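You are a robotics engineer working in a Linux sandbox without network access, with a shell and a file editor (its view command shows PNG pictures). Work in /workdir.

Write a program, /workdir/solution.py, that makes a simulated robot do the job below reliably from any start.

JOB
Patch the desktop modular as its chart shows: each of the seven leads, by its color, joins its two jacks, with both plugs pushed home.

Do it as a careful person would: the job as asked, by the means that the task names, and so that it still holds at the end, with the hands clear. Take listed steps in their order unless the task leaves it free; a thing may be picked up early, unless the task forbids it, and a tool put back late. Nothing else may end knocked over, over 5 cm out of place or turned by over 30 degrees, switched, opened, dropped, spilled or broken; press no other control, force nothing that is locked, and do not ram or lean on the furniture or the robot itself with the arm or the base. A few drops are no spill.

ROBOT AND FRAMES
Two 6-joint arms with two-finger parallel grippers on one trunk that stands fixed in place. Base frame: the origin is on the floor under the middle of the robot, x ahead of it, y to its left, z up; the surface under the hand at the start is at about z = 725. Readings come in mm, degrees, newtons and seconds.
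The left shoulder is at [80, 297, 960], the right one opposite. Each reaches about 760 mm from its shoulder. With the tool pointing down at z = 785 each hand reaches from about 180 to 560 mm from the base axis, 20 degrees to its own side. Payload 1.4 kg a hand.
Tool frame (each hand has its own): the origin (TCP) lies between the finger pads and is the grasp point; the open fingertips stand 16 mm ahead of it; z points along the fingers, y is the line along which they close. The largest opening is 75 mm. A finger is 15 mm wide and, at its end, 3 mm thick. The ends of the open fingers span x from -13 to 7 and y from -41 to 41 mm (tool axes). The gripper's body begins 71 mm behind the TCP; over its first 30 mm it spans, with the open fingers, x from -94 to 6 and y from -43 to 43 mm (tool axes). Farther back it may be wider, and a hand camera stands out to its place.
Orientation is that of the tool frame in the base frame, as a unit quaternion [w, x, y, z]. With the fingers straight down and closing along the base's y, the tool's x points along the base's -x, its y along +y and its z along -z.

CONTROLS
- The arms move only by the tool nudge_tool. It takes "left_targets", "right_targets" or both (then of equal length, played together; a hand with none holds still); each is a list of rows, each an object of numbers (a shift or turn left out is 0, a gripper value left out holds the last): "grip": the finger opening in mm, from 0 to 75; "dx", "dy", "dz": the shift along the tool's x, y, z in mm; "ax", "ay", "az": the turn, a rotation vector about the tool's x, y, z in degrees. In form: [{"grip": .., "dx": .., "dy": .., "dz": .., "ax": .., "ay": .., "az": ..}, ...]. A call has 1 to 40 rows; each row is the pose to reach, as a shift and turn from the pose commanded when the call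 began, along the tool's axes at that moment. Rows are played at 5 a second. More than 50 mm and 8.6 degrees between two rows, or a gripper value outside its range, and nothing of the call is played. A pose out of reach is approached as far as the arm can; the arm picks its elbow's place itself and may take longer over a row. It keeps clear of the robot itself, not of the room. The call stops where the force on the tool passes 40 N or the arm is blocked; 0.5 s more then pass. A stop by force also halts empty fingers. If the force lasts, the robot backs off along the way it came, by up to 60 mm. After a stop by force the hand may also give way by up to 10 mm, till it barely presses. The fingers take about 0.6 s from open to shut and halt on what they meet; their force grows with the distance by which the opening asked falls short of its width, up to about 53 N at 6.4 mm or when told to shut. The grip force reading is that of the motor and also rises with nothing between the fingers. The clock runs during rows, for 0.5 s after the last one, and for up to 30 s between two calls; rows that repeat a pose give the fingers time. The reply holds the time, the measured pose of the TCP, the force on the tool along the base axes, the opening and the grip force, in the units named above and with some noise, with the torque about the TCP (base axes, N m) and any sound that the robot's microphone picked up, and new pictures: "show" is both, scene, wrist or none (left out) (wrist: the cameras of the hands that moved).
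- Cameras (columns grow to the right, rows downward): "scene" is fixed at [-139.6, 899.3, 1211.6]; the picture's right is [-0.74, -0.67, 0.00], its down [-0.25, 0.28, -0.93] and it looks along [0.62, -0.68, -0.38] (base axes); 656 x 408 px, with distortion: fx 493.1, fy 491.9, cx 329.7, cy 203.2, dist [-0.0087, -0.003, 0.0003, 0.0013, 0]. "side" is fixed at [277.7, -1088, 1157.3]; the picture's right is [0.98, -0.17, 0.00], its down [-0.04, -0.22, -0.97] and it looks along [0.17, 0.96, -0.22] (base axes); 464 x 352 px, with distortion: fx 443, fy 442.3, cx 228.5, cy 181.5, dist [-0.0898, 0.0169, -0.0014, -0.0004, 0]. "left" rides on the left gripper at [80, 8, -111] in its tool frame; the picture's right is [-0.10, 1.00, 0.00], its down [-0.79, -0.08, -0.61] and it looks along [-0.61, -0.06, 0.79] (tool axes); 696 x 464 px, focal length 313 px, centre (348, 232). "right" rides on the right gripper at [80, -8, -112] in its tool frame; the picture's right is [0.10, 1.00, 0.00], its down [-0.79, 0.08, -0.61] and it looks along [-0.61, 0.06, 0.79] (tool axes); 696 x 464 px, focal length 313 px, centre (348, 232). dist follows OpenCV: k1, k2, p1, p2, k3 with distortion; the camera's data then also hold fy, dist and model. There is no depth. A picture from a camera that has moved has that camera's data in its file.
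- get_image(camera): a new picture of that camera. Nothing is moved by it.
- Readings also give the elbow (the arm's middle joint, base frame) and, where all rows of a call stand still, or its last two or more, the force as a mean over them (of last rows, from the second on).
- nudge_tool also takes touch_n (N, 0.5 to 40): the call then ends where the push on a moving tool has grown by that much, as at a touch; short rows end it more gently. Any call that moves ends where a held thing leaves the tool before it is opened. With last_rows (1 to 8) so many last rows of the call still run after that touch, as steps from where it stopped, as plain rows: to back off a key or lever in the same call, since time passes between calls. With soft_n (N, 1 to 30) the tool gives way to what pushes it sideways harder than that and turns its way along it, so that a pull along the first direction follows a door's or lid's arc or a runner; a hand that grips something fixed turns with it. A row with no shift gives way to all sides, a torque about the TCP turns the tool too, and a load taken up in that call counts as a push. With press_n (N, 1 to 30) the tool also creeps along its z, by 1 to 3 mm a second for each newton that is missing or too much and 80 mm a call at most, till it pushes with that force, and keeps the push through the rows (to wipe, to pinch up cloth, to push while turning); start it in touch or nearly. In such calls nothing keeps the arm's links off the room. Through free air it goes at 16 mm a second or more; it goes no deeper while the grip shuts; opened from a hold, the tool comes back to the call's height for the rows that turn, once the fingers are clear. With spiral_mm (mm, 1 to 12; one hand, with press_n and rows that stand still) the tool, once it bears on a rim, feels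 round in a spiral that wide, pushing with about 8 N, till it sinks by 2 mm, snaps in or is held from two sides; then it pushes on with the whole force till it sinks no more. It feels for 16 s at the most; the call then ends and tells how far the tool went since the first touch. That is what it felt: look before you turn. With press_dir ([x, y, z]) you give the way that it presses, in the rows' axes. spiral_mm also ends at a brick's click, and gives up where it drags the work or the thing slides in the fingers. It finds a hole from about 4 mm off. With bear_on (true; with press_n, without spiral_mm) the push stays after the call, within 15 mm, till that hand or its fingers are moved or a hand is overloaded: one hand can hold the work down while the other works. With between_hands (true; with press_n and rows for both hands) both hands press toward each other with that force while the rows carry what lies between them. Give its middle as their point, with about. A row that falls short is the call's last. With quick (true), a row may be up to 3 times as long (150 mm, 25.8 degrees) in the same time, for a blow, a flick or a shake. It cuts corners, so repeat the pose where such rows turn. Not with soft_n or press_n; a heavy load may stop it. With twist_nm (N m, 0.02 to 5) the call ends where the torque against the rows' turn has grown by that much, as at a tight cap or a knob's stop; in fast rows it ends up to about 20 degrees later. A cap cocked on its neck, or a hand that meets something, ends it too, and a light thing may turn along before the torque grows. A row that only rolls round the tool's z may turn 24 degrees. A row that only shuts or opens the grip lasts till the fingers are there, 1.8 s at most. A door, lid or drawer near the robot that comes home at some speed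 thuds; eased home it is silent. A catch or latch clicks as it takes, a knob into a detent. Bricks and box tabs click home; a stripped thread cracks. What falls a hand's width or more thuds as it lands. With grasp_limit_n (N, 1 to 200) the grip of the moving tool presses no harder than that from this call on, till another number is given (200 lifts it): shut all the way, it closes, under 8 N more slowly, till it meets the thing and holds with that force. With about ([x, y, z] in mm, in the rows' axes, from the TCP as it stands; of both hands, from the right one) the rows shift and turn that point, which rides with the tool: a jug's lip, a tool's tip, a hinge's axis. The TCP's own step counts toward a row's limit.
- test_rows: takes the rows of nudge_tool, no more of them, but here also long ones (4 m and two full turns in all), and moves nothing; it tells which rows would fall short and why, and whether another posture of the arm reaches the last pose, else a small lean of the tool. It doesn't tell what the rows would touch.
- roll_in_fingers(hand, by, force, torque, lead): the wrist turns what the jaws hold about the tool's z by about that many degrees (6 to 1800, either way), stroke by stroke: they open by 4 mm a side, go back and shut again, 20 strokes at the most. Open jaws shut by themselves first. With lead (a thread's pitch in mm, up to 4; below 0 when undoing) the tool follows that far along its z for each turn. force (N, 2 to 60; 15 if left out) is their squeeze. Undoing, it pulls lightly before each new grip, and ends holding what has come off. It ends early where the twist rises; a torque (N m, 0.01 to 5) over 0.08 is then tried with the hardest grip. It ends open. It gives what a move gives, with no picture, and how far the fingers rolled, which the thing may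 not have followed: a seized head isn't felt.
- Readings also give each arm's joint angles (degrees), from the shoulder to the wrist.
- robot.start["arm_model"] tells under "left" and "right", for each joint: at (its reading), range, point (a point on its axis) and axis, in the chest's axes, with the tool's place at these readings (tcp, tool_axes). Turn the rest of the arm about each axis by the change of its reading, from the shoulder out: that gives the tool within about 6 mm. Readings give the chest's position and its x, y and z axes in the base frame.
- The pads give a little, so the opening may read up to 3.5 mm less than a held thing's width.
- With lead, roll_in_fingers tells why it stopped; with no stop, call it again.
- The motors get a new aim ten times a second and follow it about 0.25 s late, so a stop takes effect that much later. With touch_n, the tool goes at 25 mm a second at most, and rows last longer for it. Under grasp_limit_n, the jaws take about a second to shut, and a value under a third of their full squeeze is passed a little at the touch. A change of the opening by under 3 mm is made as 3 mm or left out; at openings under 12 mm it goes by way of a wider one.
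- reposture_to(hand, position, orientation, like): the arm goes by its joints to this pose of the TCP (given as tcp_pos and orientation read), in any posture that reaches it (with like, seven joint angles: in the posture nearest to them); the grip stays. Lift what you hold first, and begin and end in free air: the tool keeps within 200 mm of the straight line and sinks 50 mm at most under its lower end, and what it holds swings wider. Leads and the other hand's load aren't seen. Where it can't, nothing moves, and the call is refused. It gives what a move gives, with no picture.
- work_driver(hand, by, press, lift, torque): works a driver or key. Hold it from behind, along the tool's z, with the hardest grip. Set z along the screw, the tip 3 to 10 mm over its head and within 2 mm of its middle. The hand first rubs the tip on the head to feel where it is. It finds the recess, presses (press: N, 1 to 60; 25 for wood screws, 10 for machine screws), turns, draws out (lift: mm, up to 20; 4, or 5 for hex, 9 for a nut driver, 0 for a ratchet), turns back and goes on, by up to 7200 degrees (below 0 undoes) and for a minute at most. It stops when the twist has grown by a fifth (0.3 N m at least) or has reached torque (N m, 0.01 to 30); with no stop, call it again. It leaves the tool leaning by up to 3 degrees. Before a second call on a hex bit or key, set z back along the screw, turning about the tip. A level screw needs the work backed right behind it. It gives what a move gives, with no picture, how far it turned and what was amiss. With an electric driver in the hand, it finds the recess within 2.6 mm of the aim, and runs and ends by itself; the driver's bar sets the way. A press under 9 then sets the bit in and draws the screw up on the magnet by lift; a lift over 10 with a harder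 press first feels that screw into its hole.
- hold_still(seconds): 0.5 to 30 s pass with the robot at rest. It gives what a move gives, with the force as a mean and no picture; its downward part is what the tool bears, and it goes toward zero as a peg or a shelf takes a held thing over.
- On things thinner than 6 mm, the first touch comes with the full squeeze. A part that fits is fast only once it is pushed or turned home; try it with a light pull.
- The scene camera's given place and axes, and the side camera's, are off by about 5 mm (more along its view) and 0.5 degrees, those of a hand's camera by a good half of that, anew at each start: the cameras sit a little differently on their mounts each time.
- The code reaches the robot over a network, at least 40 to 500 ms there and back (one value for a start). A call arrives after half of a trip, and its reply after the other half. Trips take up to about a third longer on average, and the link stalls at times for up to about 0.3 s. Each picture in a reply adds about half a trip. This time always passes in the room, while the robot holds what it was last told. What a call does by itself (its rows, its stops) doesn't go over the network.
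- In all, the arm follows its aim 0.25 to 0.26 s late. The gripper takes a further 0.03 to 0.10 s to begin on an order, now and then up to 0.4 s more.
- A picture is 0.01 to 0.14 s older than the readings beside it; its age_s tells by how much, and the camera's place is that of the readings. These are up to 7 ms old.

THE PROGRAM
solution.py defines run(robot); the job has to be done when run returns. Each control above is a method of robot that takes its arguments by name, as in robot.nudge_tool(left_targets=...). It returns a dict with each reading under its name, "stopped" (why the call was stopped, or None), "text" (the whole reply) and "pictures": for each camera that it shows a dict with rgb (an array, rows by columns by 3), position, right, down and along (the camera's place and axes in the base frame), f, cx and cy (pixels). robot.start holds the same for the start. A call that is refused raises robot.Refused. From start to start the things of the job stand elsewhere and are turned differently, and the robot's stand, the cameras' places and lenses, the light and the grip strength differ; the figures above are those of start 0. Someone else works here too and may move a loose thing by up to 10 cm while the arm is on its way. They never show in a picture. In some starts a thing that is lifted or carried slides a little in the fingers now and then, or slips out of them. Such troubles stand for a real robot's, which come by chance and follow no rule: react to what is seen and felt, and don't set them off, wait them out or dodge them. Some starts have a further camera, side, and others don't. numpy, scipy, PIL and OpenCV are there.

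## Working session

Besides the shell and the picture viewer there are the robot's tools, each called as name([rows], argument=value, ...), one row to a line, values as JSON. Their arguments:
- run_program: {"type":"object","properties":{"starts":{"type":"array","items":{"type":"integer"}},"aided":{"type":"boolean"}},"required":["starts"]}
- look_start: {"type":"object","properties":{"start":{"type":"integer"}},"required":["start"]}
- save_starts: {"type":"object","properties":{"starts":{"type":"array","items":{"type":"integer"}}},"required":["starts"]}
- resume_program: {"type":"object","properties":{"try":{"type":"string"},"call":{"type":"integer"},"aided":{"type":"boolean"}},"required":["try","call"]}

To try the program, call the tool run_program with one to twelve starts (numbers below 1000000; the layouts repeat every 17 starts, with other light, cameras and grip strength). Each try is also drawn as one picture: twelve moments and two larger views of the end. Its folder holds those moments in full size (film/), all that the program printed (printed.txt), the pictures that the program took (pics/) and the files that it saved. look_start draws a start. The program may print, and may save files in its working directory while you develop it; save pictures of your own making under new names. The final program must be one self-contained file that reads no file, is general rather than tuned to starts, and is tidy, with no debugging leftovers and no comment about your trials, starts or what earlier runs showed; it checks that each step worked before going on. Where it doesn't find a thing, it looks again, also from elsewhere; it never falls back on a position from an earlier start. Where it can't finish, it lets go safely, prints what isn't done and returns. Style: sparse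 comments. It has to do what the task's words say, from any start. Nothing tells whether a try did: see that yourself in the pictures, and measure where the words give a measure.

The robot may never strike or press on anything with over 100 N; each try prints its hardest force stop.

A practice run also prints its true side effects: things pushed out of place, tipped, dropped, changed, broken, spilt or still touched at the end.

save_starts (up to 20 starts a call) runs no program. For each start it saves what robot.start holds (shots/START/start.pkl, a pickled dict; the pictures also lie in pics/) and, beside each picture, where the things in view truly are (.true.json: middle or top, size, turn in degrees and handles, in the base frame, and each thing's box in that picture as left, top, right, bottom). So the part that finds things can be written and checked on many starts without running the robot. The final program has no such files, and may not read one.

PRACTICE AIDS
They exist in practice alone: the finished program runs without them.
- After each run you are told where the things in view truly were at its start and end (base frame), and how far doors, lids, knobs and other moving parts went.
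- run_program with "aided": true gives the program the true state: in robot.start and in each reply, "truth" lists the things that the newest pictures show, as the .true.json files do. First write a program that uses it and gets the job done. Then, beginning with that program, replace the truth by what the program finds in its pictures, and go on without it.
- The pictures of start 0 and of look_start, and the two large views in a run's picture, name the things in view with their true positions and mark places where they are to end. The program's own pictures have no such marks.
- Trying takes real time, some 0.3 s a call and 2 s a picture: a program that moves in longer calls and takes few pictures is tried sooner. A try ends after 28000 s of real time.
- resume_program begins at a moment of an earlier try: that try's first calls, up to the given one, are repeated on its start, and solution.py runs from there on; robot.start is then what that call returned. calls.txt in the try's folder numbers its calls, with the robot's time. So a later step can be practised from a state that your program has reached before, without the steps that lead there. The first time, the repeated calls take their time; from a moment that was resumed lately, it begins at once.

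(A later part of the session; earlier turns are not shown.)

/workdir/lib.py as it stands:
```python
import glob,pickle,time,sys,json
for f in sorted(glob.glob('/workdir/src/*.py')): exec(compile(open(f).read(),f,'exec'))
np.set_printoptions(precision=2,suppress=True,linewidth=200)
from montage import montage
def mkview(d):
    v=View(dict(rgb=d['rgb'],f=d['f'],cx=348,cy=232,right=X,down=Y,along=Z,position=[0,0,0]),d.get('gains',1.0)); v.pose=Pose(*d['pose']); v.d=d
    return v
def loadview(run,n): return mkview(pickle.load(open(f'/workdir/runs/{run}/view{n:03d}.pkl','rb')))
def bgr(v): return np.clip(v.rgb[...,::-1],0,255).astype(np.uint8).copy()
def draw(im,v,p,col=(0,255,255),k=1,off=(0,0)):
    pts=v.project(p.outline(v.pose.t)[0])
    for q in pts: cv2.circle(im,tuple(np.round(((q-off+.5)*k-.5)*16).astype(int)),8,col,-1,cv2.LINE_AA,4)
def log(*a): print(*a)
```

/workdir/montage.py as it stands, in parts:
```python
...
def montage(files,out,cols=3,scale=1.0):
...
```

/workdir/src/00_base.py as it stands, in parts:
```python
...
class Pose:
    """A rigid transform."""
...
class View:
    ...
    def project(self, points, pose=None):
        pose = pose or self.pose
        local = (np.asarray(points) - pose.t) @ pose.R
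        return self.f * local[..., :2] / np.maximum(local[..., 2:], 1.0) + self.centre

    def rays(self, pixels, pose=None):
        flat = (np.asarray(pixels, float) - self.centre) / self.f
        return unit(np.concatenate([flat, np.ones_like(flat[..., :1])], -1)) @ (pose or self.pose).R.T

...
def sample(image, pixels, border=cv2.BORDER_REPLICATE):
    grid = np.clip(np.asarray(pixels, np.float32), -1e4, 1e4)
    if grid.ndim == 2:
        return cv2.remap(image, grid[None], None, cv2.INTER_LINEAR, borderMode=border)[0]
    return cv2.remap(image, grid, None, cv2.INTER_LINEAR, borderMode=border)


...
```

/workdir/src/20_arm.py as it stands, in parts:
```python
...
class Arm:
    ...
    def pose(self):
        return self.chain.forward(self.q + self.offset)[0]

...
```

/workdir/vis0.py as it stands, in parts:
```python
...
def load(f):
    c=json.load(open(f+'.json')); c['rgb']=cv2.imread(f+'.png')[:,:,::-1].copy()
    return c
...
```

```bash
cd /workdir; for s in 0 1 2 3 4 7 11 16; do echo == $s; grep -v '^cal' runs/008_start$s/log.txt | cut -c1-200 | head -40; done | head -220
```

```text
== 0
x [556.62 199.21 780.62] 6.3279751496987995 L [-0.83 -0.    0.2   1.88  0.45 -2.6 ] [ 1.33 -1.2   0.09] R [ 0.6   0.24  0.11 -1.28 -0.31 -3.15] [ 0.6   0.07 -0.83] rms 0.15353934074755515
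touch left 30 30.4 14.4 [ 0.54  0.8  -0.35] [-3.1  1.2  2. ]
touch left 26 25.9 10.0 [-0.92 -0.21  0.09] [-3.4  1.4  2.4]
touch left 23 22.0 6.0 [ 3.16 -2.11  1.  ] [ 0.4 -0.3  2.9]
touch left 21 18.6 2.6 [3.01 0.   2.39] [-3.2  2.2  2.2]
touch left 19 19.6 3.7 [-0.74  1.32 -0.63] [-3.   1.6  3. ]
touch left 17 16.2 0.3 [1.29 0.11 0.75] [0.1 0.2 4.1]
touch left 15 16.2 0.3 [ 0.5  -0.23 -1.23] [-5.7  0.9  6.6]
touch left 13 15.8 -0.2 [ 0.11 -0.29 -2.77] [-8.5  1.6 10.2]
touch left 11 15.2 -0.8 [-0.02  0.24 -4.19] [-9.   3.6 16.5]
edge 30 767 51 [-50.27  12.44 -12.27] [-4.1  0.5  1.6]
edge 30 767 48 [-46.45  15.02 -14.01] [-5.2  1.2  1.3]
edge 30 767 45 [-44.68  14.64 -13.12] [-4.6  0.5  0.7]
edge 30 767 42 [-42.4   15.59 -14.  ] [-4.9  0.5  1.2]
edge 30 767 39 [-37.85  14.54 -12.55] [-5.6  1.2  0.9]
edge 30 767 36 [-37.56  14.52 -13.09] [-6.8  0.6  2.9]
edge 30 767 33 [-38.86  15.24 -13.  ] [-9.9  0.5  4.9]
edge 35 767 51 [-50.37  14.05 -13.58] [-4.  -0.4  0.9]
edge 35 767 48 [-46.21  14.35  -9.58] [-5.4  0.8  2.8]
edge 35 767 45 [-45.92  16.11 -13.64] [-4.2  0.6  1. ]
edge 35 767 42 [-41.55  14.45 -13.21] [-5.6  0.6  1.7]
edge 35 767 39 [-40.66  15.37 -15.16] [-5.3  1.2  0.9]
edge 35 767 36 [-35.81  14.37 -13.65] [-4.9  1.5  1.5]
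edge 35 767 33 [-33.99  14.68 -13.23] [-4.7  0.4  2. ]
edge 35 767 30 [-31.24  15.29 -15.11] [-4.8 -0.1  1.7]
edge 35 767 27 [-32.25  15.9  -14.84] [-8.1  1.1  3.2]
edge 25 809 51 [-50.33  14.15  29.84] [-6.1  0.3  0.6]
edge 25 809 48 [-48.64  13.98  29.53] [-6.6  0.7 -0.1]
edge 25 809 45 [-44.36  14.84  28.85] [-5.5  0.7  1. ]
edge 25 809 42 [-43.11  15.5   28.18] [-5.6  0.3  1.3]
edge 25 809 39 [-38.71  16.22  28.51] [-6.6  0.3  0.6]
edge 25 809 36 [-35.    15.16  29.47] [-5.4  1.   0.3]
edge 25 809 33 [-34.74  15.84  27.7 ] [-4.1  1.3  1.4]
edge 25 809 30 [-29.15  14.29  27.23] [-6.1 -0.2  0.9]
edge 25 809 27 [-28.6   13.73  28.16] [-6.4  0.8  0.7]
edge 25 809 24 [-25.74  15.32  29.46] [-7.1  0.  -0.4]
edge 25 809 21 [-26.05  15.65  29.76] [-8.8  1.3  1.7]
touch right 30 26.0 10.0 [3.47 3.18 3.96] [-3.7 -4.3  1.2]
touch right 26 28.3 12.3 [-2.66 -0.35 -2.26] [-3.5 -5.3  1.7]
touch right 23 18.8 2.8 [0.42 3.94 4.16] [0.2 0.1 1.6]
== 1
x [515.26 178.7  780.91] -10.154703491273404 L [ 1.74  0.06 -0.25 -2.22 -0.02  2.41] [ 3.8   4.38 -1.29] R [-2.02  0.18 -0.11  1.83  0.76  2.26] [-0.66 -0.35  1.71] rms 0.14368730122261333
touch left 30 29.9 14.0 [-0.25  0.88  0.07] [-3.   1.7  2.6]
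touch left 26 25.5 9.6 [ 1.78 -0.27  0.45] [0.3 0.6 2.6]
touch left 23 22.0 6.0 [ 2.16 -0.5   1.02] [-0.1  1.5  2.3]
touch left 21 20.4 4.5 [ 0.2  -0.17  0.57] [0.7 1.3 2. ]
touch left 19 20.4 4.4 [-1.48  0.03 -1.37] [0.6 0.9 2.3]
touch left 17 16.9 0.9 [ 1.11 -0.48  0.15] [0.6 0.  2. ]
touch left 15 15.8 -0.2 [-1.45  0.65 -0.78] [-2.1  0.9  2.1]
touch left 13 13.1 -2.8 [ 0.33  0.36 -0.13] [0.5 0.5 2.6]
touch left 11 13.0 -3.0 [-0.04  0.22 -1.98] [-1.5  1.3  9. ]
edge 30 767 51 [-47.24  14.19 -11.53] [-3.7  0.4  1.1]
edge 30 767 48 [-47.97  14.8  -14.41] [-3.8  0.1  1. ]
edge 30 767 45 [-47.46  14.76 -14.63] [-4.8  0.4  1.5]
edge 30 767 42 [-39.78  14.51 -13.62] [-3.4  0.1  1.8]
edge 30 767 39 [-39.69  14.62 -13.62] [-4.2  0.   1.7]
edge 30 767 36 [-35.58  14.84 -14.24] [-4.5  0.2  1.1]
edge 30 767 33 [-35.86  14.89 -14.04] [-6.5 -0.2  1.8]
edge 30 767 30 [-36.55  14.98 -13.46] [-9.7  1.5  5. ]
edge 35 767 51 [-47.47  15.33 -11.88] [-4.   0.4  1.4]
edge 35 767 48 [-48.77  14.8  -13.99] [-4.2  0.9  1. ]
edge 35 767 45 [-45.02  14.75 -13.79] [-3.6  1.6  1.8]
edge 35 767 42 [-42.5   14.02 -13.77] [-4.2  0.8  2.2]
edge 35 767 39 [-38.94  14.44 -13.55] [-4.7  0.6  1.1]
edge 35 767 36 [-35.62  16.   -14.24] [-3.9  0.8  1. ]
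edge 35 767 33 [-32.27  14.57 -13.47] [-4.1  0.   1.3]
edge 35 767 30 [-30.36  15.36 -14.08] [-4.1  0.4  1.3]
edge 35 767 27 [-28.58  15.63 -14.17] [-3.8  0.5  1.7]
edge 35 767 24 [-28.46  15.65 -14.16] [-8.1  2.   3.3]
edge 35 767 21 [-29.9   15.71 -13.69] [-12.6   1.9   7.8]
edge 25 809 51 [-48.55  15.21  29.08] [-3.6  0.8  0.9]
edge 25 809 48 [-49.54  15.28  27.28] [-5.6  0.7  0. ]
edge 25 809 45 [-44.98  15.15  28.69] [-5.2 -0.1  0.7]
edge 25 809 42 [-42.84  15.06  27.37] [-4.   1.5  0.3]
edge 25 809 39 [-38.59  14.89  28.49] [-4.5  1.1  0.8]
edge 25 809 36 [-35.41  14.55  28.09] [-4.2  0.4 -0.2]
edge 25 809 33 [-34.    14.55  28.13] [-5.1  1.   0.3]
edge 25 809 30 [-29.    14.18  27.65] [-5.   0.5  0.7]
edge 25 809 27 [-27.69  14.19  28.48] [-5.3  0.2  0.3]
edge 25 809 24 [-24.74  14.02  28.48] [-5.9  0.8  0.9]
edge 25 809 21 [-24.92  14.09  28.75] [-7.1  0.5  2. ]
== 2
x [538.85 128.14 781.33] 5.763391627821135 L [ 0.02 -0.48  0.85  1.61 -1.14 -0.38] [-1.68  2.27  6.49] R [0.04 0.03 0.69 3.05 2.7  3.69] [-1.58 -1.43  1.62] rms 0.11733262785722627
touch left 30 30.6 14.6 [-0.55  0.48 -0.55] [-2.3  1.9  1. ]
touch left 26 24.4 8.5 [-0.19 -0.45  1.58] [1.1 0.1 2.1]
touch left 23 20.2 4.2 [ 2.74 -2.03  2.8 ] [-1.3  0.1  2.3]
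touch left 21 19.6 3.6 [ 1.07 -0.45  1.38] [-2.5  2.2  1.6]
touch left 19 19.9 3.9 [ 0.67  0.49 -0.91] [-3.3  3.   2.4]
touch left 17 16.3 0.3 [ 2.05 -1.15  0.68] [-0.7  0.4  2.6]
touch left 15 16.1 0.2 [ 1.54 -1.2  -1.12] [-4.2  2.6  4.8]
touch left 13 15.9 -0.0 [ 0.71 -0.98 -2.93] [-7.1  3.5  9.9]
touch left 11 15.4 -0.6 [ 0.51 -0.63 -4.35] [-9.2  6.3 15.1]
edge 30 767 51 [-51.1   15.57 -14.35] [-4.1  0.8  1.5]
edge 30 767 48 [-46.14  13.43 -12.1 ] [-5.2  1.7  1.8]
edge 30 767 45 [-46.88  14.22 -15.99] [-5.1  2.   0.8]
edge 30 767 42 [-40.91  16.49 -13.24] [-4.9  3.   0.8]
edge 30 767 39 [-37.77  15.45 -14.11] [-5.5  1.   1.6]
edge 30 767 36 [-37.67  15.44 -14.69] [-4.8  1.8  1.4]
edge 30 767 33 [-36.57  15.42 -14.43] [-7.   1.8  2.6]
edge 30 767 30 [-36.84  15.93 -14.03] [-10.4   2.1   5.3]
edge 35 767 51 [-52.84  14.69 -14.88] [-4.3  0.9  1.9]
edge 35 767 48 [-44.86  12.3  -10.32] [-4.8  1.2  1.3]
edge 35 767 45 [-46.07  14.72 -15.46] [-5.   1.3  1.4]
edge 35 767 42 [-41.07  16.13 -13.4 ] [-3.8  0.7  1.9]
edge 35 767 39 [-39.91  15.69 -15.58] [-4.4  1.7  1.4]
edge 35 767 36 [-35.71  14.13 -13.93] [-4.4  1.   1.3]
edge 35 767 33 [-32.83  14.96 -14.  ] [-4.4  1.1  0.2]
edge 35 767 30 [-30.4   13.9  -14.09] [-5.1  2.1  0.9]
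edge 35 767 27 [-27.8   14.61 -14.27] [-4.8  2.1  1.8]
edge 35 767 24 [-28.3   14.97 -14.17] [-9.2  1.4  4.3]
edge 35 767 21 [-28.47  15.49 -14.2 ] [-12.1   2.2   5.8]
edge 25 809 51 [-46.22  11.71  32.26] [-5.4  1.9  1.4]
edge 25 809 48 [-48.54  15.03  27.1 ] [-4.6  0.8  0.4]
edge 25 809 45 [-47.48  15.52  26.21] [-5.1  1.4  0.7]
edge 25 809 42 [-39.67  14.63  28.6 ] [-6.1  2.6  0.4]
edge 25 809 39 [-37.61  14.09  27.57] [-5.2  1.5 -0.2]
edge 25 809 36 [-36.03  15.78  27.19] [-6.2  1.   0.1]
edge 25 809 33 [-33.33  14.39  28.4 ] [-5.8  2.5  0.9]
edge 25 809 30 [-30.62  15.18  27.43] [-6.1  2.2  0.6]
edge 25 809 27 [-27.39  15.11  27.02] [-5.3  1.5  1.1]
edge 25 809 24 [-23.58  14.68  27.32] [-6.3  2.6  0.4]
edge 25 809 21 [-23.76  14.98  27.61] [-6.6  1.2  0. ]
== 3
x [484.26 269.21 783.33] 2.4042791112428827 L [-1.54 -0.26 -0.06  3.48 -2.59  0.85] [0.01 0.16 5.41] R [ 0.84 -0.14  0.54  0.34  1.73 -0.27] [-0.14 -2.    1.57] rms 0.17766562166577354
touch left 30 29.2 13.2 [1.28 1.18 0.76] [-1.8  1.9  2.5]
touch left 26 25.0 9.0 [ 2.04 -0.64  1.04] [ 0.6 -1.1  3.4]
touch left 23 23.0 7.0 [ 0.13 -0.07 -0.  ] [-3.  -1.   3.1]
touch left 21 21.5 5.6 [-1.41  0.16 -0.54] [-2.4 -0.4  4.2]
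touch left 19 17.4 1.3 [ 3.27 -0.05  1.63] [0.3 0.4 2.9]
touch left 17 17.0 1.0 [ 1.73  0.19 -0.01] [-1.2 -0.1  7.5]
touch left 15 16.5 0.5 [ 1.47  0.38 -1.51] [-4.4  0.4 11.5]
touch left 13 15.9 -0.1 [ 1.07 -0.03 -2.89] [-11.2  -0.2  21.9]
touch left 11 15.2 -0.8 [ 0.37 -0.64 -4.19] [-15.7  -1.2  30.7]
edge 30 767 51 [-49.49  15.04 -15.34] [-3.7 -1.6  1.7]
edge 30 767 48 [-47.87  14.83 -15.94] [-4.4 -0.3  1.6]
edge 30 767 45 [-47.79  15.02 -18.05] [-3.7  0.5  2. ]
edge 30 767 42 [-37.01  13.77 -13.31] [-2.6  0.4  1.4]
edge 30 767 39 [-39.35  14.58 -16.15] [-4.3 -0.9  2.3]
edge 30 767 36 [-39.8   14.68 -16.21] [-7.  -1.3  4.3]
edge 30 767 33 [-40.04  15.18 -16.07] [-12.3  -2.3   8.5]
edge 35 767 51 [-50.17  14.68 -15.86] [-3.9 -0.2  0.3]
edge 35 767 48 [-47.86  14.45 -14.69] [-4.4  1.1  1.4]
edge 35 767 45 [-44.89  14.52 -15.71] [-4.2  0.8  2. ]
edge 35 767 42 [-42.14  15.9  -17.28] [-4.   0.6  2.4]
edge 35 767 39 [-38.97  14.97 -15.56] [-4.  -0.5  0.7]
edge 35 767 36 [-35.86  14.89 -16.65] [-4.1 -0.4  2. ]
edge 35 767 33 [-32.02  14.43 -15.64] [-3.9 -0.7  2. ]
edge 35 767 30 [-32.22  14.53 -17.31] [-4.1 -1.1  2.6]
edge 35 767 27 [-31.89  15.13 -17.44] [-9.8 -0.6  4.1]
edge 35 767 24 [-33.85  15.87 -17.39] [-14.9  -0.8   9.9]
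edge 25 809 51 [-49.62  14.29  27.39] [-4.4 -0.8 -0.2]
edge 25 809 48 [-47.92  14.54  25.95] [-5.  -1.   0.3]
edge 25 809 45 [-44.81  14.79  25.66] [-5.   0.2  0.9]
edge 25 809 42 [-41.84  15.    25.75] [-5.5 -0.1  0.8]
edge 25 809 39 [-40.41  15.18  25.56] [-3.9 -0.3  2.3]
edge 25 809 36 [-36.39  15.1   26.22] [-4.2  0.8  1.4]
edge 25 809 33 [-33.18  14.96  24.92] [-5.1  1.   1.1]
edge 25 809 30 [-28.85  13.88  26.87] [-4.5 -1.   0.6]
edge 25 809 27 [-26.49  14.75  25.78] [-3.8 -0.2  1.5]
edge 25 809 24 [-26.4   15.23  25.44] [-5.2 -0.2  1.1]
edge 25 809 21 [-27.07  15.55  25.31] [-7.9 -0.7  2.9]
touch right 30 31.1 15.1 [ 1.9  -0.54 -1.05] [-3.1 -5.3  2. ]
touch right 26 23.0 7.0 [0.88 1.13 2.96] [-2.8 -7.6  2.3]
== 4
x [519.7  196.42 781.17] -0.9955539633296291 L [-1.75 -0.07 -0.02  1.24  0.48 -2.26] [-1.31  0.31  4.57] R [ 1.48  0.66 -0.05 -3.26  0.08  2.53] [ 0.   -1.11  1.31] rms 0.16683828945629373
touch left 30 28.2 12.1 [ 3.2  -1.18  1.82] [-3.5  0.6  1.7]
touch left 26 25.5 9.5 [ 1.45 -0.59  0.51] [1.  0.4 3.4]
touch left 23 22.8 6.8 [-0.86 -0.63  0.22] [-0.7  1.7  2.1]
touch left 21 20.6 4.6 [0.4  0.33 0.41] [-2.3  1.5  2.4]
touch left 19 18.4 2.4 [0.61 0.24 0.59] [-1.7  1.3  2.8]
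touch left 17 17.2 1.2 [ 0.12  0.05 -0.21] [-1.6  0.6  1.9]
touch left 15 16.6 0.7 [-0.82  0.45 -1.65] [ 0.2 -0.4  2.8]
touch left 13 16.4 0.4 [-1.41  0.34 -3.35] [-1.8 -0.1  6.9]
touch right 30 31.9 15.9 [ 0.69 -0.21 -1.86] [-1.7 -4.1  1.6]
touch right 26 21.9 5.9 [0.69 1.68 4.09] [-3.  -4.2  2.4]
touch right 23 22.7 6.7 [-0.33  1.69  0.31] [ 2.5  4.  -0.1]
touch right 21 21.3 5.3 [ 0.46  0.33 -0.25] [1.3 0.5 2.2]
touch right 19 21.3 5.4 [-0.58 -1.47 -2.33] [-1.8 -3.7  1.2]
touch right 17 19.4 3.4 [-1.34 -2.05 -2.35] [-1.4 -2.2  1.4]
touch right 15 14.2 -1.7 [-0.46 -0.49  0.77] [-1.4 -3.2  2.4]
touch right 13 14.3 -1.7 [-0.75 -0.37 -1.27] [ 0.3 -1.   3.8]
touch right 11 14.1 -1.8 [-0.95 -0.37 -3.14] [-0.3 -0.4  6. ]
== 7
x [488.77  82.93 778.83] 1.3887666753265038 L [-0.74  0.12  0.5   1.37  3.38 -0.44] [ 0.23  0.73 -0.21] R [ 1.21 -0.06  0.64 -2.82 -0.94 -2.99] [-4.14 -0.79 -0.  ] rms 0.1633902205907845
touch left 30 31.8 15.8 [ 0.29  0.16 -1.76] [-2.1  2.5  0.8]
touch left 26 26.2 10.2 [-1.49  0.91 -0.18] [-1.3  1.9  2.6]
touch left 23 23.0 7.0 [ 0.14 -0.79  0.04] [ 0.7 -0.6  3.4]
touch left 21 21.2 5.2 [ 0.65 -1.3  -0.21] [ 0.6 -0.7  2.3]
touch left 19 17.5 1.6 [ 0.58 -1.73  1.46] [ 1.1 -0.9  2.2]
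touch left 17 17.1 1.2 [ 0.23 -0.74 -0.13] [0.1 1.  4. ]
touch left 15 16.9 1.0 [-0.18 -0.76 -1.94] [-0.8 -0.1  6.7]
touch left 13 16.5 0.6 [-0.19 -0.56 -3.52] [-1.9  3.  11.8]
touch right 30 29.7 13.7 [1.74 1.15 0.28] [-2.6 -2.4  1.3]
touch right 26 25.4 9.5 [ 0.92 -0.16  0.56] [-1.9 -3.7  1.9]
touch right 23 23.3 7.3 [-1.06 -0.48 -0.28] [-1.6 -2.5  1.4]
touch right 21 21.4 5.4 [-0.34 -0.57 -0.38] [0.3 0.7 2.4]
touch right 19 18.5 2.5 [0.36 0.26 0.51] [ 0.8 -0.5  2.8]
touch right 17 17.9 2.0 [-0.94 -0.46 -0.94] [ 0.9 -0.2  3.1]
touch right 15 16.1 0.2 [-0.24 -0.25 -1.13] [-1.3 -1.1  5.7]
touch right 13 16.0 -0.0 [-1.56  0.43 -2.95] [-1.  -1.7  7.5]
touch right 11 15.8 -0.1 [-0.89 -0.26 -4.81] [-3.1 -2.9  9. ]
== 11
x [520.21 138.27 779.67] 4.049986778447044 L [-0.   -0.09  0.32 -1.17  0.78 -3.5 ] [-1.49 -0.2   1.71] R [-0.31  0.32  0.4  -1.44 -0.58 -0.19] [-1.1   0.48  1.  ] rms 0.13263629316613318
touch left 30 29.9 13.9 [ 0.98 -1.42  0.11] [-2.3  1.8  2.2]
touch left 26 25.6 9.7 [ 0.01 -0.89  0.36] [1.2 0.7 2.2]
touch left 23 22.6 6.6 [-0.3  -0.63  0.38] [-1.4  2.1  2.6]
touch left 21 20.4 4.5 [ 1.41 -1.05  0.56] [0.9 0.  3.1]
touch left 19 18.3 2.3 [0.79 0.44 0.66] [-2.4  2.3  2. ]
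touch left 17 16.5 0.5 [0.5  0.6  0.53] [ 0.7 -0.3  1.9]
touch left 15 15.8 -0.2 [ 1.41 -0.23 -0.78] [-1.3  0.7  3.6]
touch left 13 15.7 -0.3 [ 0.62 -0.26 -2.68] [-5.5  2.7  7.4]
touch left 11 15.4 -0.6 [ 0.31  0.12 -4.4 ] [-9.2  4.6 14.7]
touch right 30 26.5 10.5 [3.02 1.29 3.52] [-3.2 -5.3  1.3]
touch right 26 28.8 12.9 [-1.29 -1.45 -2.81] [-2.3 -2.8  2. ]
touch right 23 22.2 6.2 [-1.15  1.14  0.83] [-1.9 -4.1  1.8]
touch right 21 21.2 5.2 [-1.14  0.52 -0.19] [0.2 0.9 2.8]
touch right 19 18.0 2.0 [-0.52  1.11  0.97] [-0.1  1.4  0.8]
touch right 17 15.6 -0.4 [1.1  0.69 1.38] [ 0.3 -1.2  3.4]
touch right 15 15.5 -0.5 [ 0.6   0.76 -0.51] [-2.1 -0.7  4.2]
```

```bash
cd /workdir; for s in 0 1 2 3 4 7 11 16; do echo == $s; grep '^cal' runs/008_start$s/log.txt | cut -c1-70 | tr '\n' ';' | sed 's/cal //g; s/([^)]*)//g'; echo; done
cat > t8.py <<'E'
from lib import *
ims=[]
for s in (0,1,16,7):
    run=f'008_start{s}'
    vs=[loadview(run,int(f[-7:-4])) for f in sorted(glob.glob(f'runs/{run}/view*.pkl'))]
    for side in ('left','right'):
        w=[v for v in vs if v.d['side']==side and v.d['width']>70]
        m=np.max([v.rgb for v in w],0)
        ims.append(np.clip(m[...,::-1],0,255).astype(np.uint8))
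        print(s,side,len(w),[round(v.d['width'],1) for v in w])
montage(ims[:4],'v/a.png',2,1.0)
E
python3 t8.py; cat montage.py | head -20; grep -h -i orange runs/008_start1/*.txt | head -5; ls runs/008_start1
```

```text
== 0
2  [24, None, None];3  [15, None, None];4  [18, None, None];5  [15, None, None];6  [22, None, 7];7  [24, 7, 7];8  [14, 5, None];9  [23, None, None];10  [23, None, None];11  [21, 6, None];12  [25, None, None];
== 1
3  [27, 7, None];4  [15, None, None];5  [19, None, None];6  [15, None, None];7  [24, None, None];8  [25, 8, None];9  [14, None, None];10  [23, None, None];11  [24, None, None];12  [25, None, None];
== 2
2  [24, None, None];3  [13, None, 5];4  [22, None, None];5  [16, None, None];6  [26, None, 7];7  [26, 7, 7];8  [15, None, None];9  [24, None, None];10  [28, None, None];11  [23, None, None];12  [26, None, 7];
== 3
2  [22, None, None];3  [14, None, None];4  [19, None, None];5  [16, None, None];6  [25, None, 7];7  [27, 8, None];8  [15, None, 4];9  [26, None, None];10  [25, None, None];11  [26, None, None];
== 4
2  [23, None, None];3  [13, None, 5];4  [20, None, None];5  [15, None, None];6  [23, None, 7];7  [26, 7, 7];8  [15, None, None];9  [25, None, None];10  [26, None, None];11  [22, None, None];12  [27, None, 7];
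== 7
2  [23, None, None];3  [12, None, None];4  [21, None, None];5  [16, None, None];6  [24, 7, 8];7  [23, None, 8];8  [15, None, None];9  [25, None, None];10  [26, None, None];11  [19, 7, 6];12  [26, None, None];
== 11
2  [21, None, None];3  [12, None, None];4  [20, None, None];5  [15, None, None];6  [26, None, 7];7  [26, None, 8];8  [14, None, 4];9  [25, None, None];10  [25, None, None];11  [22, None, None];12  [26, None, 7];
== 16
2  [23, None, None];3  [12, None, None];4  [19, None, None];5  [16, None, None];6  [23, None, None];7  [24, None, 8];8  [15, None, 4];9  [26, None, None];10  [27, 7, 7];11  [25, 8, None];12  [28, 7, 8];
0 left 5 [75.0, 75.0, 75.0, 75.0, 75.0]
0 right 6 [75.0, 75.0, 75.0, 75.0, 75.0, 75.0]
1 left 5 [75.2, 75.2, 75.2, 75.2, 75.2]
1 right 5 [75.2, 75.2, 75.2, 75.2, 75.2]
16 left 5 [75.0, 75.0, 75.0, 75.0, 75.0]
16 right 6 [75.0, 75.0, 75.0, 75.0, 75.0, 75.0]
7 left 5 [75.1, 75.1, 75.1, 75.1, 75.1]
7 right 6 [75.1, 75.1, 75.1, 75.1, 75.1, 75.1]
import cv2,sys,numpy as np
def montage(files,out,cols=3,scale=1.0):
    ims=[cv2.imread(f) if isinstance(f,str) else f for f in files]
    ims=[cv2.resize(i,None,fx=scale,fy=scale,interpolation=cv2.INTER_CUBIC) if scale!=1 else i for i in ims if i is not None]
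    h=max(i.shape[0] for i in ims); w=max(i.shape[1] for i in ims)
    rows=(len(ims)+cols-1)//cols
    M=np.zeros((rows*h,cols*w,3),np.uint8)
    for k,i in enumerate(ims):
        M[k//cols*h:k//cols*h+i.shape[0],k%cols*w:k%cols*w+i.shape[1]]=i
    cv2.imwrite(out,M)
if __name__=='__main__':
    montage(sys.argv[4:],sys.argv[1],int(sys.argv[2]),float(sys.argv[3]))
cal.pkl
calls.txt
film
film.png
log.txt
pics
printed.txt
solution.py
view000.pkl
view001.pkl
view002.pkl
view003.pkl
view004.pkl
view005.pkl
view006.pkl
view007.pkl
view008.pkl
view009.pkl
view010.pkl
view011.pkl
view012.pkl
```

View /workdir/v/a.png

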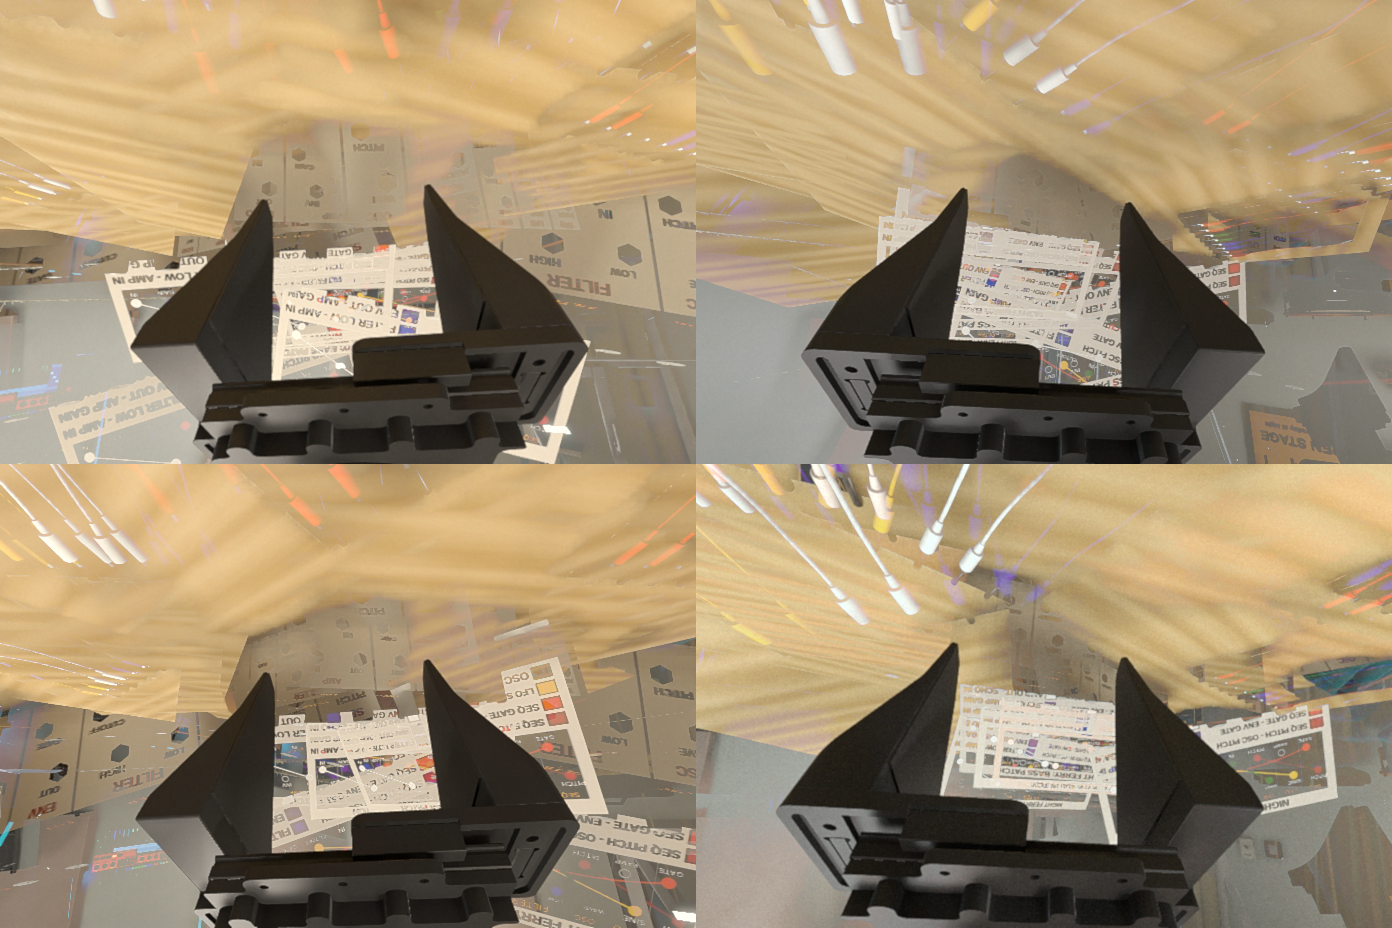

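```bash
cd /workdir; ls shots | tr '\n' ' '; cat > t8.py <<'E'
from lib import *
TIPS=np.array([[5,39,16.],[5,-39,16]])
def find_fingertips(gray, expected):
    tips=[]
    for centre in expected:
        steps=np.arange(-20,20.1,.25)
        patch=sample(gray,centre+np.stack(np.meshgrid(steps,steps),-1))
        dark,light=np.percentile(patch,(5,60))
        labels,_=ndimage.label(patch<(dark+light)/2)
        base=np.bincount(labels[-1],minlength=2)[1:].argmax()+1
        rows,columns=np.nonzero(labels==base)
        top=rows.min()
        if light<dark+25 or not 0<top<130: return None
        tips.append(centre+steps[0]+.25*np.array([columns[rows<top+12].mean(),top]))
    return np.array(tips)
if __name__=='__main__':
  R=[]
  for s in (0,1,2,3,4,7,11,16):
    run=f'008_start{s}'
    vs=[loadview(run,int(f[-7:-4])) for f in sorted(glob.glob(f'runs/{run}/view*.pkl'))]
    cal=pickle.load(open(f'runs/{run}/cal.pkl','rb'))
    for k,side in enumerate(('left','right')):
        w=[v for v in vs if v.d['side']==side and v.d['width']>70]
        m=np.max([v.gray for v in w],0)
        rated=Pose(*cal['mounts'][k][:2]); fit=Pose(*cal['mounts'][k][2:])
        e=w[0].project(TIPS,rated); t=find_fingertips(m,e)
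        # back-project at spacing 78
        r=w[0].rays(t,rated); 
        def solve(pose):
            r=w[0].rays(t,pose)
            f=lambda x: (w[0].project(TIPS+x,pose)-t).ravel()
            o=least_squares(f,np.zeros(3)); return o.x,np.abs(o.fun).max()
        a,ra=solve(rated); b,rb=solve(fit)
        print(s,side,(t-e).ravel(),'rated',a,round(ra,2),'fit',b,round(rb,2)); R.append(np.r_[a,b])
  print(np.mean(R,0),np.std(R,0))
E
python3 t8.py
```

```text
0 1 10 11 12 13 14 15 16 2 3 4 5 6 7 8 9 0 left [-2.97  1.25 -2.34  2.25] rated [-0.73 -1.32 -0.15] 0.56 fit [-0.64 -2.47 -0.8 ] 0.4
0 right [ 1.24  2.5  -0.34  2.25] rated [-0.12  0.22 -1.93] 0.1 fit [ 0.38  0.15 -2.8 ] 0.04
1 left [-4.68  9.5  -2.21  8.5 ] rated [-4.37 -2.06 -0.74] 0.26 fit [-0.51  1.64 -2.09] 0.24
1 right [ 0.4  -5.   -6.08 -5.5 ] rated [ 4.56 -1.69 -3.34] 0.11 fit [ 3.69 -2.02 -1.75] 0.03
2 left [ -2.78   6.25 -10.99   6.5 ] rated [ 1.67 -2.99 -7.97] 0.13 fit [ 0.28 -1.1  -1.37] 0.13
2 right [ 1.98 -0.25 -3.21  0.5 ] rated [ 2.19 -0.48 -3.89] 0.6 fit [ 0.13 -1.58 -2.6 ] 0.31
3 left [ 5.23  1.75 -1.21  2.25] rated [ 1.97  1.05 -5.33] 0.01 fit [ 0.92  0.57 -0.6 ] 0.26
3 right [ 6.4  -2.75 -1.29 -3.  ] rated [ 4.57  0.76 -5.02] 0.25 fit [ 4.1  -0.45 -3.74] 0.12
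4 left [ 5.69 -0.25 -1.71  1.25] rated [ 2.93  1.19 -5.64] 0.45 fit [ 1.06  1.49 -1.41] 0.42
4 right [ 0.57  4.5  -3.09  4.75] rated [-0.14 -0.58 -4.05] 0.21 fit [-0.65 -1.63 -3.06] 0.06
7 left [-7.08 -1.5  -7.83 -0.75] rated [ 1.22 -3.4  -0.47] 0.32 fit [ 0.76 -2.77 -1.1 ] 0.38
7 right [ 7.21 -5.25  2.63 -6.  ] rated [ 4.38  1.88 -2.03] 0.08 fit [ 0.15  0.73 -2.04] 0.05
11 left [ 0.5  -1.   -4.13 -1.  ] rated [ 2.47 -0.64 -3.25] 0.22 fit [ 0.16 -1.66 -2.11] 0.05
11 right [ 3.33  0.5  -1.47 -0.75] rated [ 2.31  0.23 -3.7 ] 0.43 fit [ 0.92  0.45 -2.83] 0.31
16 left [-0.64 -2.75 -1.68 -3.  ] rated [ 1.59 -0.39  0.03] 0.22 fit [-0.01 -1.56 -0.67] 0.11
16 right [-7.65  6.75 -1.93  7.5 ] rated [-5.7  -1.82  2.61] 0.02 fit [-1.62  0.34 -0.81] 0.27
[ 1.18 -0.63 -2.8   0.57 -0.62 -1.86] [2.81 1.46 2.57 1.43 1.36 0.93]
```

```bash
cd /workdir
sed -i 's/\[5,39,16.\],\[5,-39,16\]/[5,39.5,16.],[5,-39.5,16]/' t8.py; python3 t8.py | tail -1; cut -c1-150 runs/007_start0/log.txt | sed -n 1,48p; python3 -c "
import pickle
d=pickle.load(open('shots/0/start.pkl','rb'))
print(d['arm_model']['left']['range'],d['arm_model']['right']['range'])"; cat runs/008_start0/calls.txt | tail -3
```

```text
[ 0.23 -0.63 -1.2  -0.38 -0.63 -0.26] [2.85 1.51 2.58 1.46 1.38 0.92]
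[556.66 198.39 780.16   0.11]
orange 14 [(array([445.2 , 365.45, 744.73]), -0.8), (array([443.35, 329.  , 746.87]), -0.9)]
both 15 [445.03 329.65 744.14] -0.693662446340434 744.1583309450508 b1.0 c1.0 p0.8 f0.9 r0.8 t0.8
hover 15 [443.92 329.89 744.88] -0.6955854644141533 744.1583309450508 b1.0 c1.0 p0.9 f0.9 r0.9 t0.8
down [5.71 1.03 0.29] [ 0.13 -1.25 -0.15] [-7.9 -1.9  8.8]
settled [-0.17 -0.14 -0.94] [-0.07 -0.02  0.  ] [-0.9  0.  -3.4]
closed 12.3 [ 0.24 -0.63 -0.94] [ 0.01 -0.02 -0.21] [ 0.7 -1.2  0.3]
predicted [-0.11 -0.65 11.15] [-37.5   -0.83  42.82] [-0.76 -0.    0.65]
in hand 16 12.3 [-0.61 -2.89 12.1 ] [-37.13  -3.05  44.78] [-0.75 -0.    0.67] b0.4 c0.0 p0.0 f0.0 r0.7 t0.4
in hand 17 12.3 [-1.02 -3.04 12.5 ] [-37.22  -4.3   45.5 ] [-0.74 -0.03  0.67] b0.4 c0.0 p0.0 f0.0 r0.9 t0.8
in hand 18 12.3 [-1.28 -2.84 12.19] [-39.02  -2.53  43.44] [-0.77  0.01  0.64] b0.4 c0.0 p0.7 f0.0 r0.8 t0.7
local [-0.71  1.84 -0.61]
start tip [-5.13 -0.61 -0.34] rot [-0.06  0.05  0.04] read [1.1 0.7 0.2] [-0.02  0.07 -0.01] lag [-0.1   0.12  0.22 -1.41  0.54  0.03]
push 0 tip [-3.84 -1.12 -2.17] rot [ 0.04 -0.3   0.19] read [-4.2  0.2  1.2] [-0.06 -0.09  0.08] lag [-0.49  1.26 -1.26  1.   -0.57 -0.71]
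push 0 tip [-2.23 -0.64 -2.21] rot [-0.05 -0.46  0.16] read [-3.6  0.1  0.3] [ 0.   -0.08  0.04] lag [-0.44  1.19 -1.    0.65 -0.6  -0.65]
push 0 tip [-0.48 -0.23 -2.32] rot [-0.05 -0.46  0.16] read [-4.2 -1.   0.4] [-0.05 -0.1   0.07] lag [-0.37  1.17 -1.01  0.69 -0.55 -0.59]
push 0 tip [ 1.32 -0.38 -1.94] rot [ 0.06 -0.45  0.2 ] read [-4.   0.3  0.4] [ 0.02 -0.08  0.09] lag [-0.33  1.24 -0.99  0.63 -0.41 -0.59]
push 0 tip [ 2.04 -0.23 -1.75] rot [ 0.18 -0.45  0.24] read [-4.4 -0.4  0.4] [-0.01 -0.1   0.05] lag [-0.29  1.46 -1.31  0.74 -0.27 -0.59]
push 3 tip [ 4.45 -0.16 -1.15] rot [-0.04 -0.47  0.16] read [-5.9  0.3  0.1] [-0.01 -0.02  0.01] lag [-0.48  0.93 -1.32 -1.68 -0.17 -0.51]
push 3 tip [ 6.56 -0.3  -1.28] rot [ 0.18 -0.45  0.24] read [-5.2 -0.7 -0.1] [0.   0.   0.06] lag [-0.39  0.98 -1.46 -1.55  0.11 -0.52]
push 3 tip [ 8.   -0.25 -1.26] rot [ 0.17 -0.3   0.23] read [-4.6  0.2 -0.5] [0.   0.05 0.04] lag [-0.42  1.11 -1.8  -1.18  0.07 -0.52]
push 3 tip [ 8.38 -0.19 -1.35] rot [ 0.18 -0.41  0.23] read [-6.3  0.1  1.7] [-0.01 -0.04  0.01] lag [-0.45  1.25 -1.96 -1.28  0.07 -0.55]
push 6 tip [ 9.29 -0.18 -0.86] rot [ 0.19 -0.41  0.23] read [-6.7 -1.3  1.1] [0.01 0.02 0.03] lag [-0.58  0.91 -2.34 -3.49  0.42 -0.5 ]
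push 9 tip [10.96  0.24 -0.58] rot [ 0.22 -0.3   0.12] read [-10.2  -0.9   0.1] [-0.01 -0.02  0.02] lag [-0.66  0.52 -2.81 -5.46  0.74 -0.51]
push 9 tip [11.66  0.12 -0.7 ] rot [ 0.14 -0.67  0.09] read [-11.4  -0.7   1.2] [-0.03 -0.05  0.04] lag [-0.74  0.59 -2.59 -6.13  0.64 -0.57]
push 12 tip [15.62  0.3   0.17] rot [ 0.18 -0.56 -0.02] read [-7.9 -0.3 -2.3] [-0.04  0.24  0.01] lag [-0.77 -0.11 -2.35 -8.49  1.   -0.53]
push 12 tip [17.55  0.21 -0.01] rot [ 0.17 -0.41 -0.02] read [-11.8  -1.6   0.4] [0.01 0.03 0.07] lag [-0.88  0.19 -3.05 -7.96  0.9  -0.59]
push 12 tip [17.83  0.17 -0.04] rot [ 0.1  -0.57  0.2 ] read [-12.8  -0.7   1.4] [-0.04  0.01  0.07] lag [-0.89  0.44 -3.33 -8.05  1.   -0.4 ]
push 15 tip [18.17  0.24  0.69] rot [ 0.13 -0.42  0.08] read [-11.7  -1.5   0.4] [0.   0.16 0.  ] lag [-1.07  0.22 -3.98 -9.98  1.24 -0.47]
push 18 tip [19.42  0.35  1.07] rot [ 0.23 -0.3   0.12] read [-14.4  -1.8  -0.3] [0.01 0.19 0.06] lag [ -1.12  -0.17  -4.42 -11.94   1.72  -0.39]
push 18 tip [19.72  0.41  1.06] rot [ 0.23 -0.3   0.12] read [-15.6  -0.8  -0.7] [-0.03  0.07  0.06] lag [ -1.15  -0.02  -4.67 -11.84   1.7   -0.4 ]
push 21 tip [20.08  0.61  1.75] rot [ 0.33 -0.19  0.16] read [-16.2  -1.   -2.2] [0.04 0.2  0.01] lag [ -1.22  -0.22  -5.32 -13.77   2.17  -0.33]
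push 24 tip [21.11  0.71  1.87] rot [ 0.36 -0.04  0.05] read [-18.1  -0.8  -0.8] [-0.03  0.21  0.02] lag [ -1.37  -0.63  -5.84 -15.64   2.43  -0.39]
   !! 114.3 left [518.7 244.6 815.4] [-2.  -1.8  1.7] ['stopped in row 2 (left hand): the arm was blocked; the commanded pose is now the measured one'
push 27 tip [18.64 -0.35 -0.58] rot [ 0.34 -0.8   0.28] read [-2.  -1.8  1.7] [ 0.04  0.02 -0.05] lag [0. 0. 0. 0. 0. 0.]
relaxed tip [18.09 -0.59 -1.07] rot [ 0.35 -0.91  0.28] read [-0.8 -0.8  1.5] [-0.02 -0.01 -0.01] lag [-0.05 -0.01 -0.03 -0.07 -0.01 -0.05]
in hand 19 12.3 [-1.09 -2.76 12.51] [-37.64  -2.26  45.14] [-0.75  0.01  0.67] b0.4 c0.0 p0.0 f0.0 r0.9 t0.6
GAP 20 True [-10.7   -0.09  -0.53] [1.   0.   0.01] b1.0 c1.0 p0.2 f0.8 r0.9 t0.3
green 21 [(array([448.89, 442.72, 739.28]), -1.2), (array([447.51, 405.3 , 741.05]), -0.9)]
both 22 [444.18 404.44 745.31] -0.6964883786113822 744.1583309450508 b1.0 c0.6 p0.7 f0.8 r0.7 t0.8
hover 22 [444.94 404.28 744.53] -0.652420857271761 744.1583309450508 b1.0 c1.0 p0.8 f1.0 r0.9 t0.7
down [-3.1  -1.97 -0.48] [-0.06  0.24 -0.25] [-2.7 -2.   1.7]
settled [-0.11 -0.42 -1.41] [ 0.01  0.03 -0.1 ] [ 1.7 -0.1 -2.5]
closed 12.3 [ 0.3  -0.14 -1.43] [-0.25 -0.13 -0.07] [1.2 1.  0.3]
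predicted [ 0.17 -0.18 11.59] [-37.11  -0.24  43.39] [-0.76 -0.    0.65]
in hand 23 12.3 [-0.21 -2.39 11.07] [-37.3   -1.02  43.07] [-0.76  0.03  0.65] b0.1 c0.0 p0.7 f0.1 r0.4 t0.3
in hand 24 12.3 [-0.38 -2.42 11.3 ] [-37.27  -0.98  43.52] [-0.75  0.03  0.66] b0.2 c0.0 p0.3 f0.1 r0.9 t0.8
in hand 25 12.3 [-0.59 -2.48 11.35] [-38.02  -0.28  42.9 ] [-0.76  0.04  0.64] b0.2 c0.0 p0.3 f0.2 r0.9 t1.0
[[-148.0, 173.0], [-88.0, 118.0], [0.0, 0.0], [2.0, 175.0], [-88.0, 88.0], [2.0, 178.0], [-118.0, 118.0]] [[-148.0, 173.0], [-88.0, 118.0], [0.0, 0.0], [2.0, 175.0], [-88.0, 88.0], [2.0, 178.0], [-118.0, 118.0]]
84 137.2 s nudge_tool
85 139.4 s nudge_tool
86 143.7 s nudge_tool
```

```bash
cd /workdir; cat mkset.py | head -30; cat > t9.py <<'E'
from lib import *
S=pickle.load(open('set3.pkl','rb'))
print(type(S), len(S), (list(S.keys()) if isinstance(S,dict) else S[0].keys()))
E
python3 t9.py
```

```text
from lib import *
class R: pass
out={}
for s in (0,1,2,3,4,5,7,8,11,16):
    r=R(); r.start=pickle.load(open(f'shots/{s}/start.pkl','rb'))
    J=Job(r); L=pickle.load(open(f'runs/003_start{s}/log.pkl','rb'))
    def view(i):
        arm=J.left if L[i]['side']=='left' else J.right
        arm.note(L[i]['o']); v=View(L[i]['o']['pictures'][arm.side],arm.gains); v.arm=arm
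        v.q=arm.q=arm.chain.inverse(v.read@arm.rated_mount.inv(),arm.q)[0]; v.pose=arm.pose@arm.mount
        return v
    v=view(2); c,seen=find_jack_grid(v); J.print=PanelPrint(v,c); J.survey.add(v,c); J.left.gains=white_balance(v,c)
    v=view(13); c,seen=find_jack_grid(v)
    if c: J.survey.add(v,c); J.right.gains=white_balance(v,c)
    for i in (1,7,4,5,6,8,15,14):
        v=view(i); c=J.sight_panel(v,40)
        if c: J.survey.add(v,c)
    rec=[]
    for i in (1,2,3,4,5,9,10,11,13,14,16,17,18):
        v=view(i); rec.append(dict(i=i,tag=L[i]['tag'],side=v.arm.side,rgb=v.rgb.astype(np.float16),pose=(v.pose.R,v.pose.t),f=v.f))
    tr={}
    for f in glob.glob(f'shots/{s}/pics/*.true.json'):
        for t in json.load(open(f))['things']:
            if 'plug' in t['name']: tr[tuple(t['centre'])]=(t['name'].split()[0],t['centre'],t['yaw'])
    out[s]=dict(views=rec,panel=(J.survey.panel.R,J.survey.panel.t),truth=list(tr.values()))
    print(s,J.survey.x[:3],len(J.survey.sights))
pickle.dump(out,open('set3.pkl','wb'))
<class 'dict'> 10 [0, 1, 2, 3, 4, 5, 7, 8, 11, 16]
```

```bash
cd /workdir; cat > t9.py <<'E'
from lib import *
S=pickle.load(open('set3.pkl','rb'))
ims=[]
for s in (0,16,3,7):
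    d=[r for r in S[s]['views'] if r['tag']=='chart'][0]
    v=mkview(dict(d,rgb=d['rgb'].astype(np.float32))); ims.append(bgr(v)[::-1,::-1]); print(s,S[s]['panel'][1],v.pose.t,v.pose.R[:,2])
montage(ims,'v/a.png',2,1.0)
E
python3 t9.py
```

```text
0 [557.9  200.64 783.98] [396.94 201.22 973.66] [ 0.98 -0.06  0.17]
16 [498.56  65.13 781.71] [355.35 114.47 973.81] [ 0.98 -0.14  0.14]
3 [484.17 268.97 785.69] [352.03 278.   973.  ] [ 0.99 -0.06  0.15]
7 [489.64  83.76 781.06] [344.14  98.39 972.54] [ 0.98 -0.02  0.19]
```

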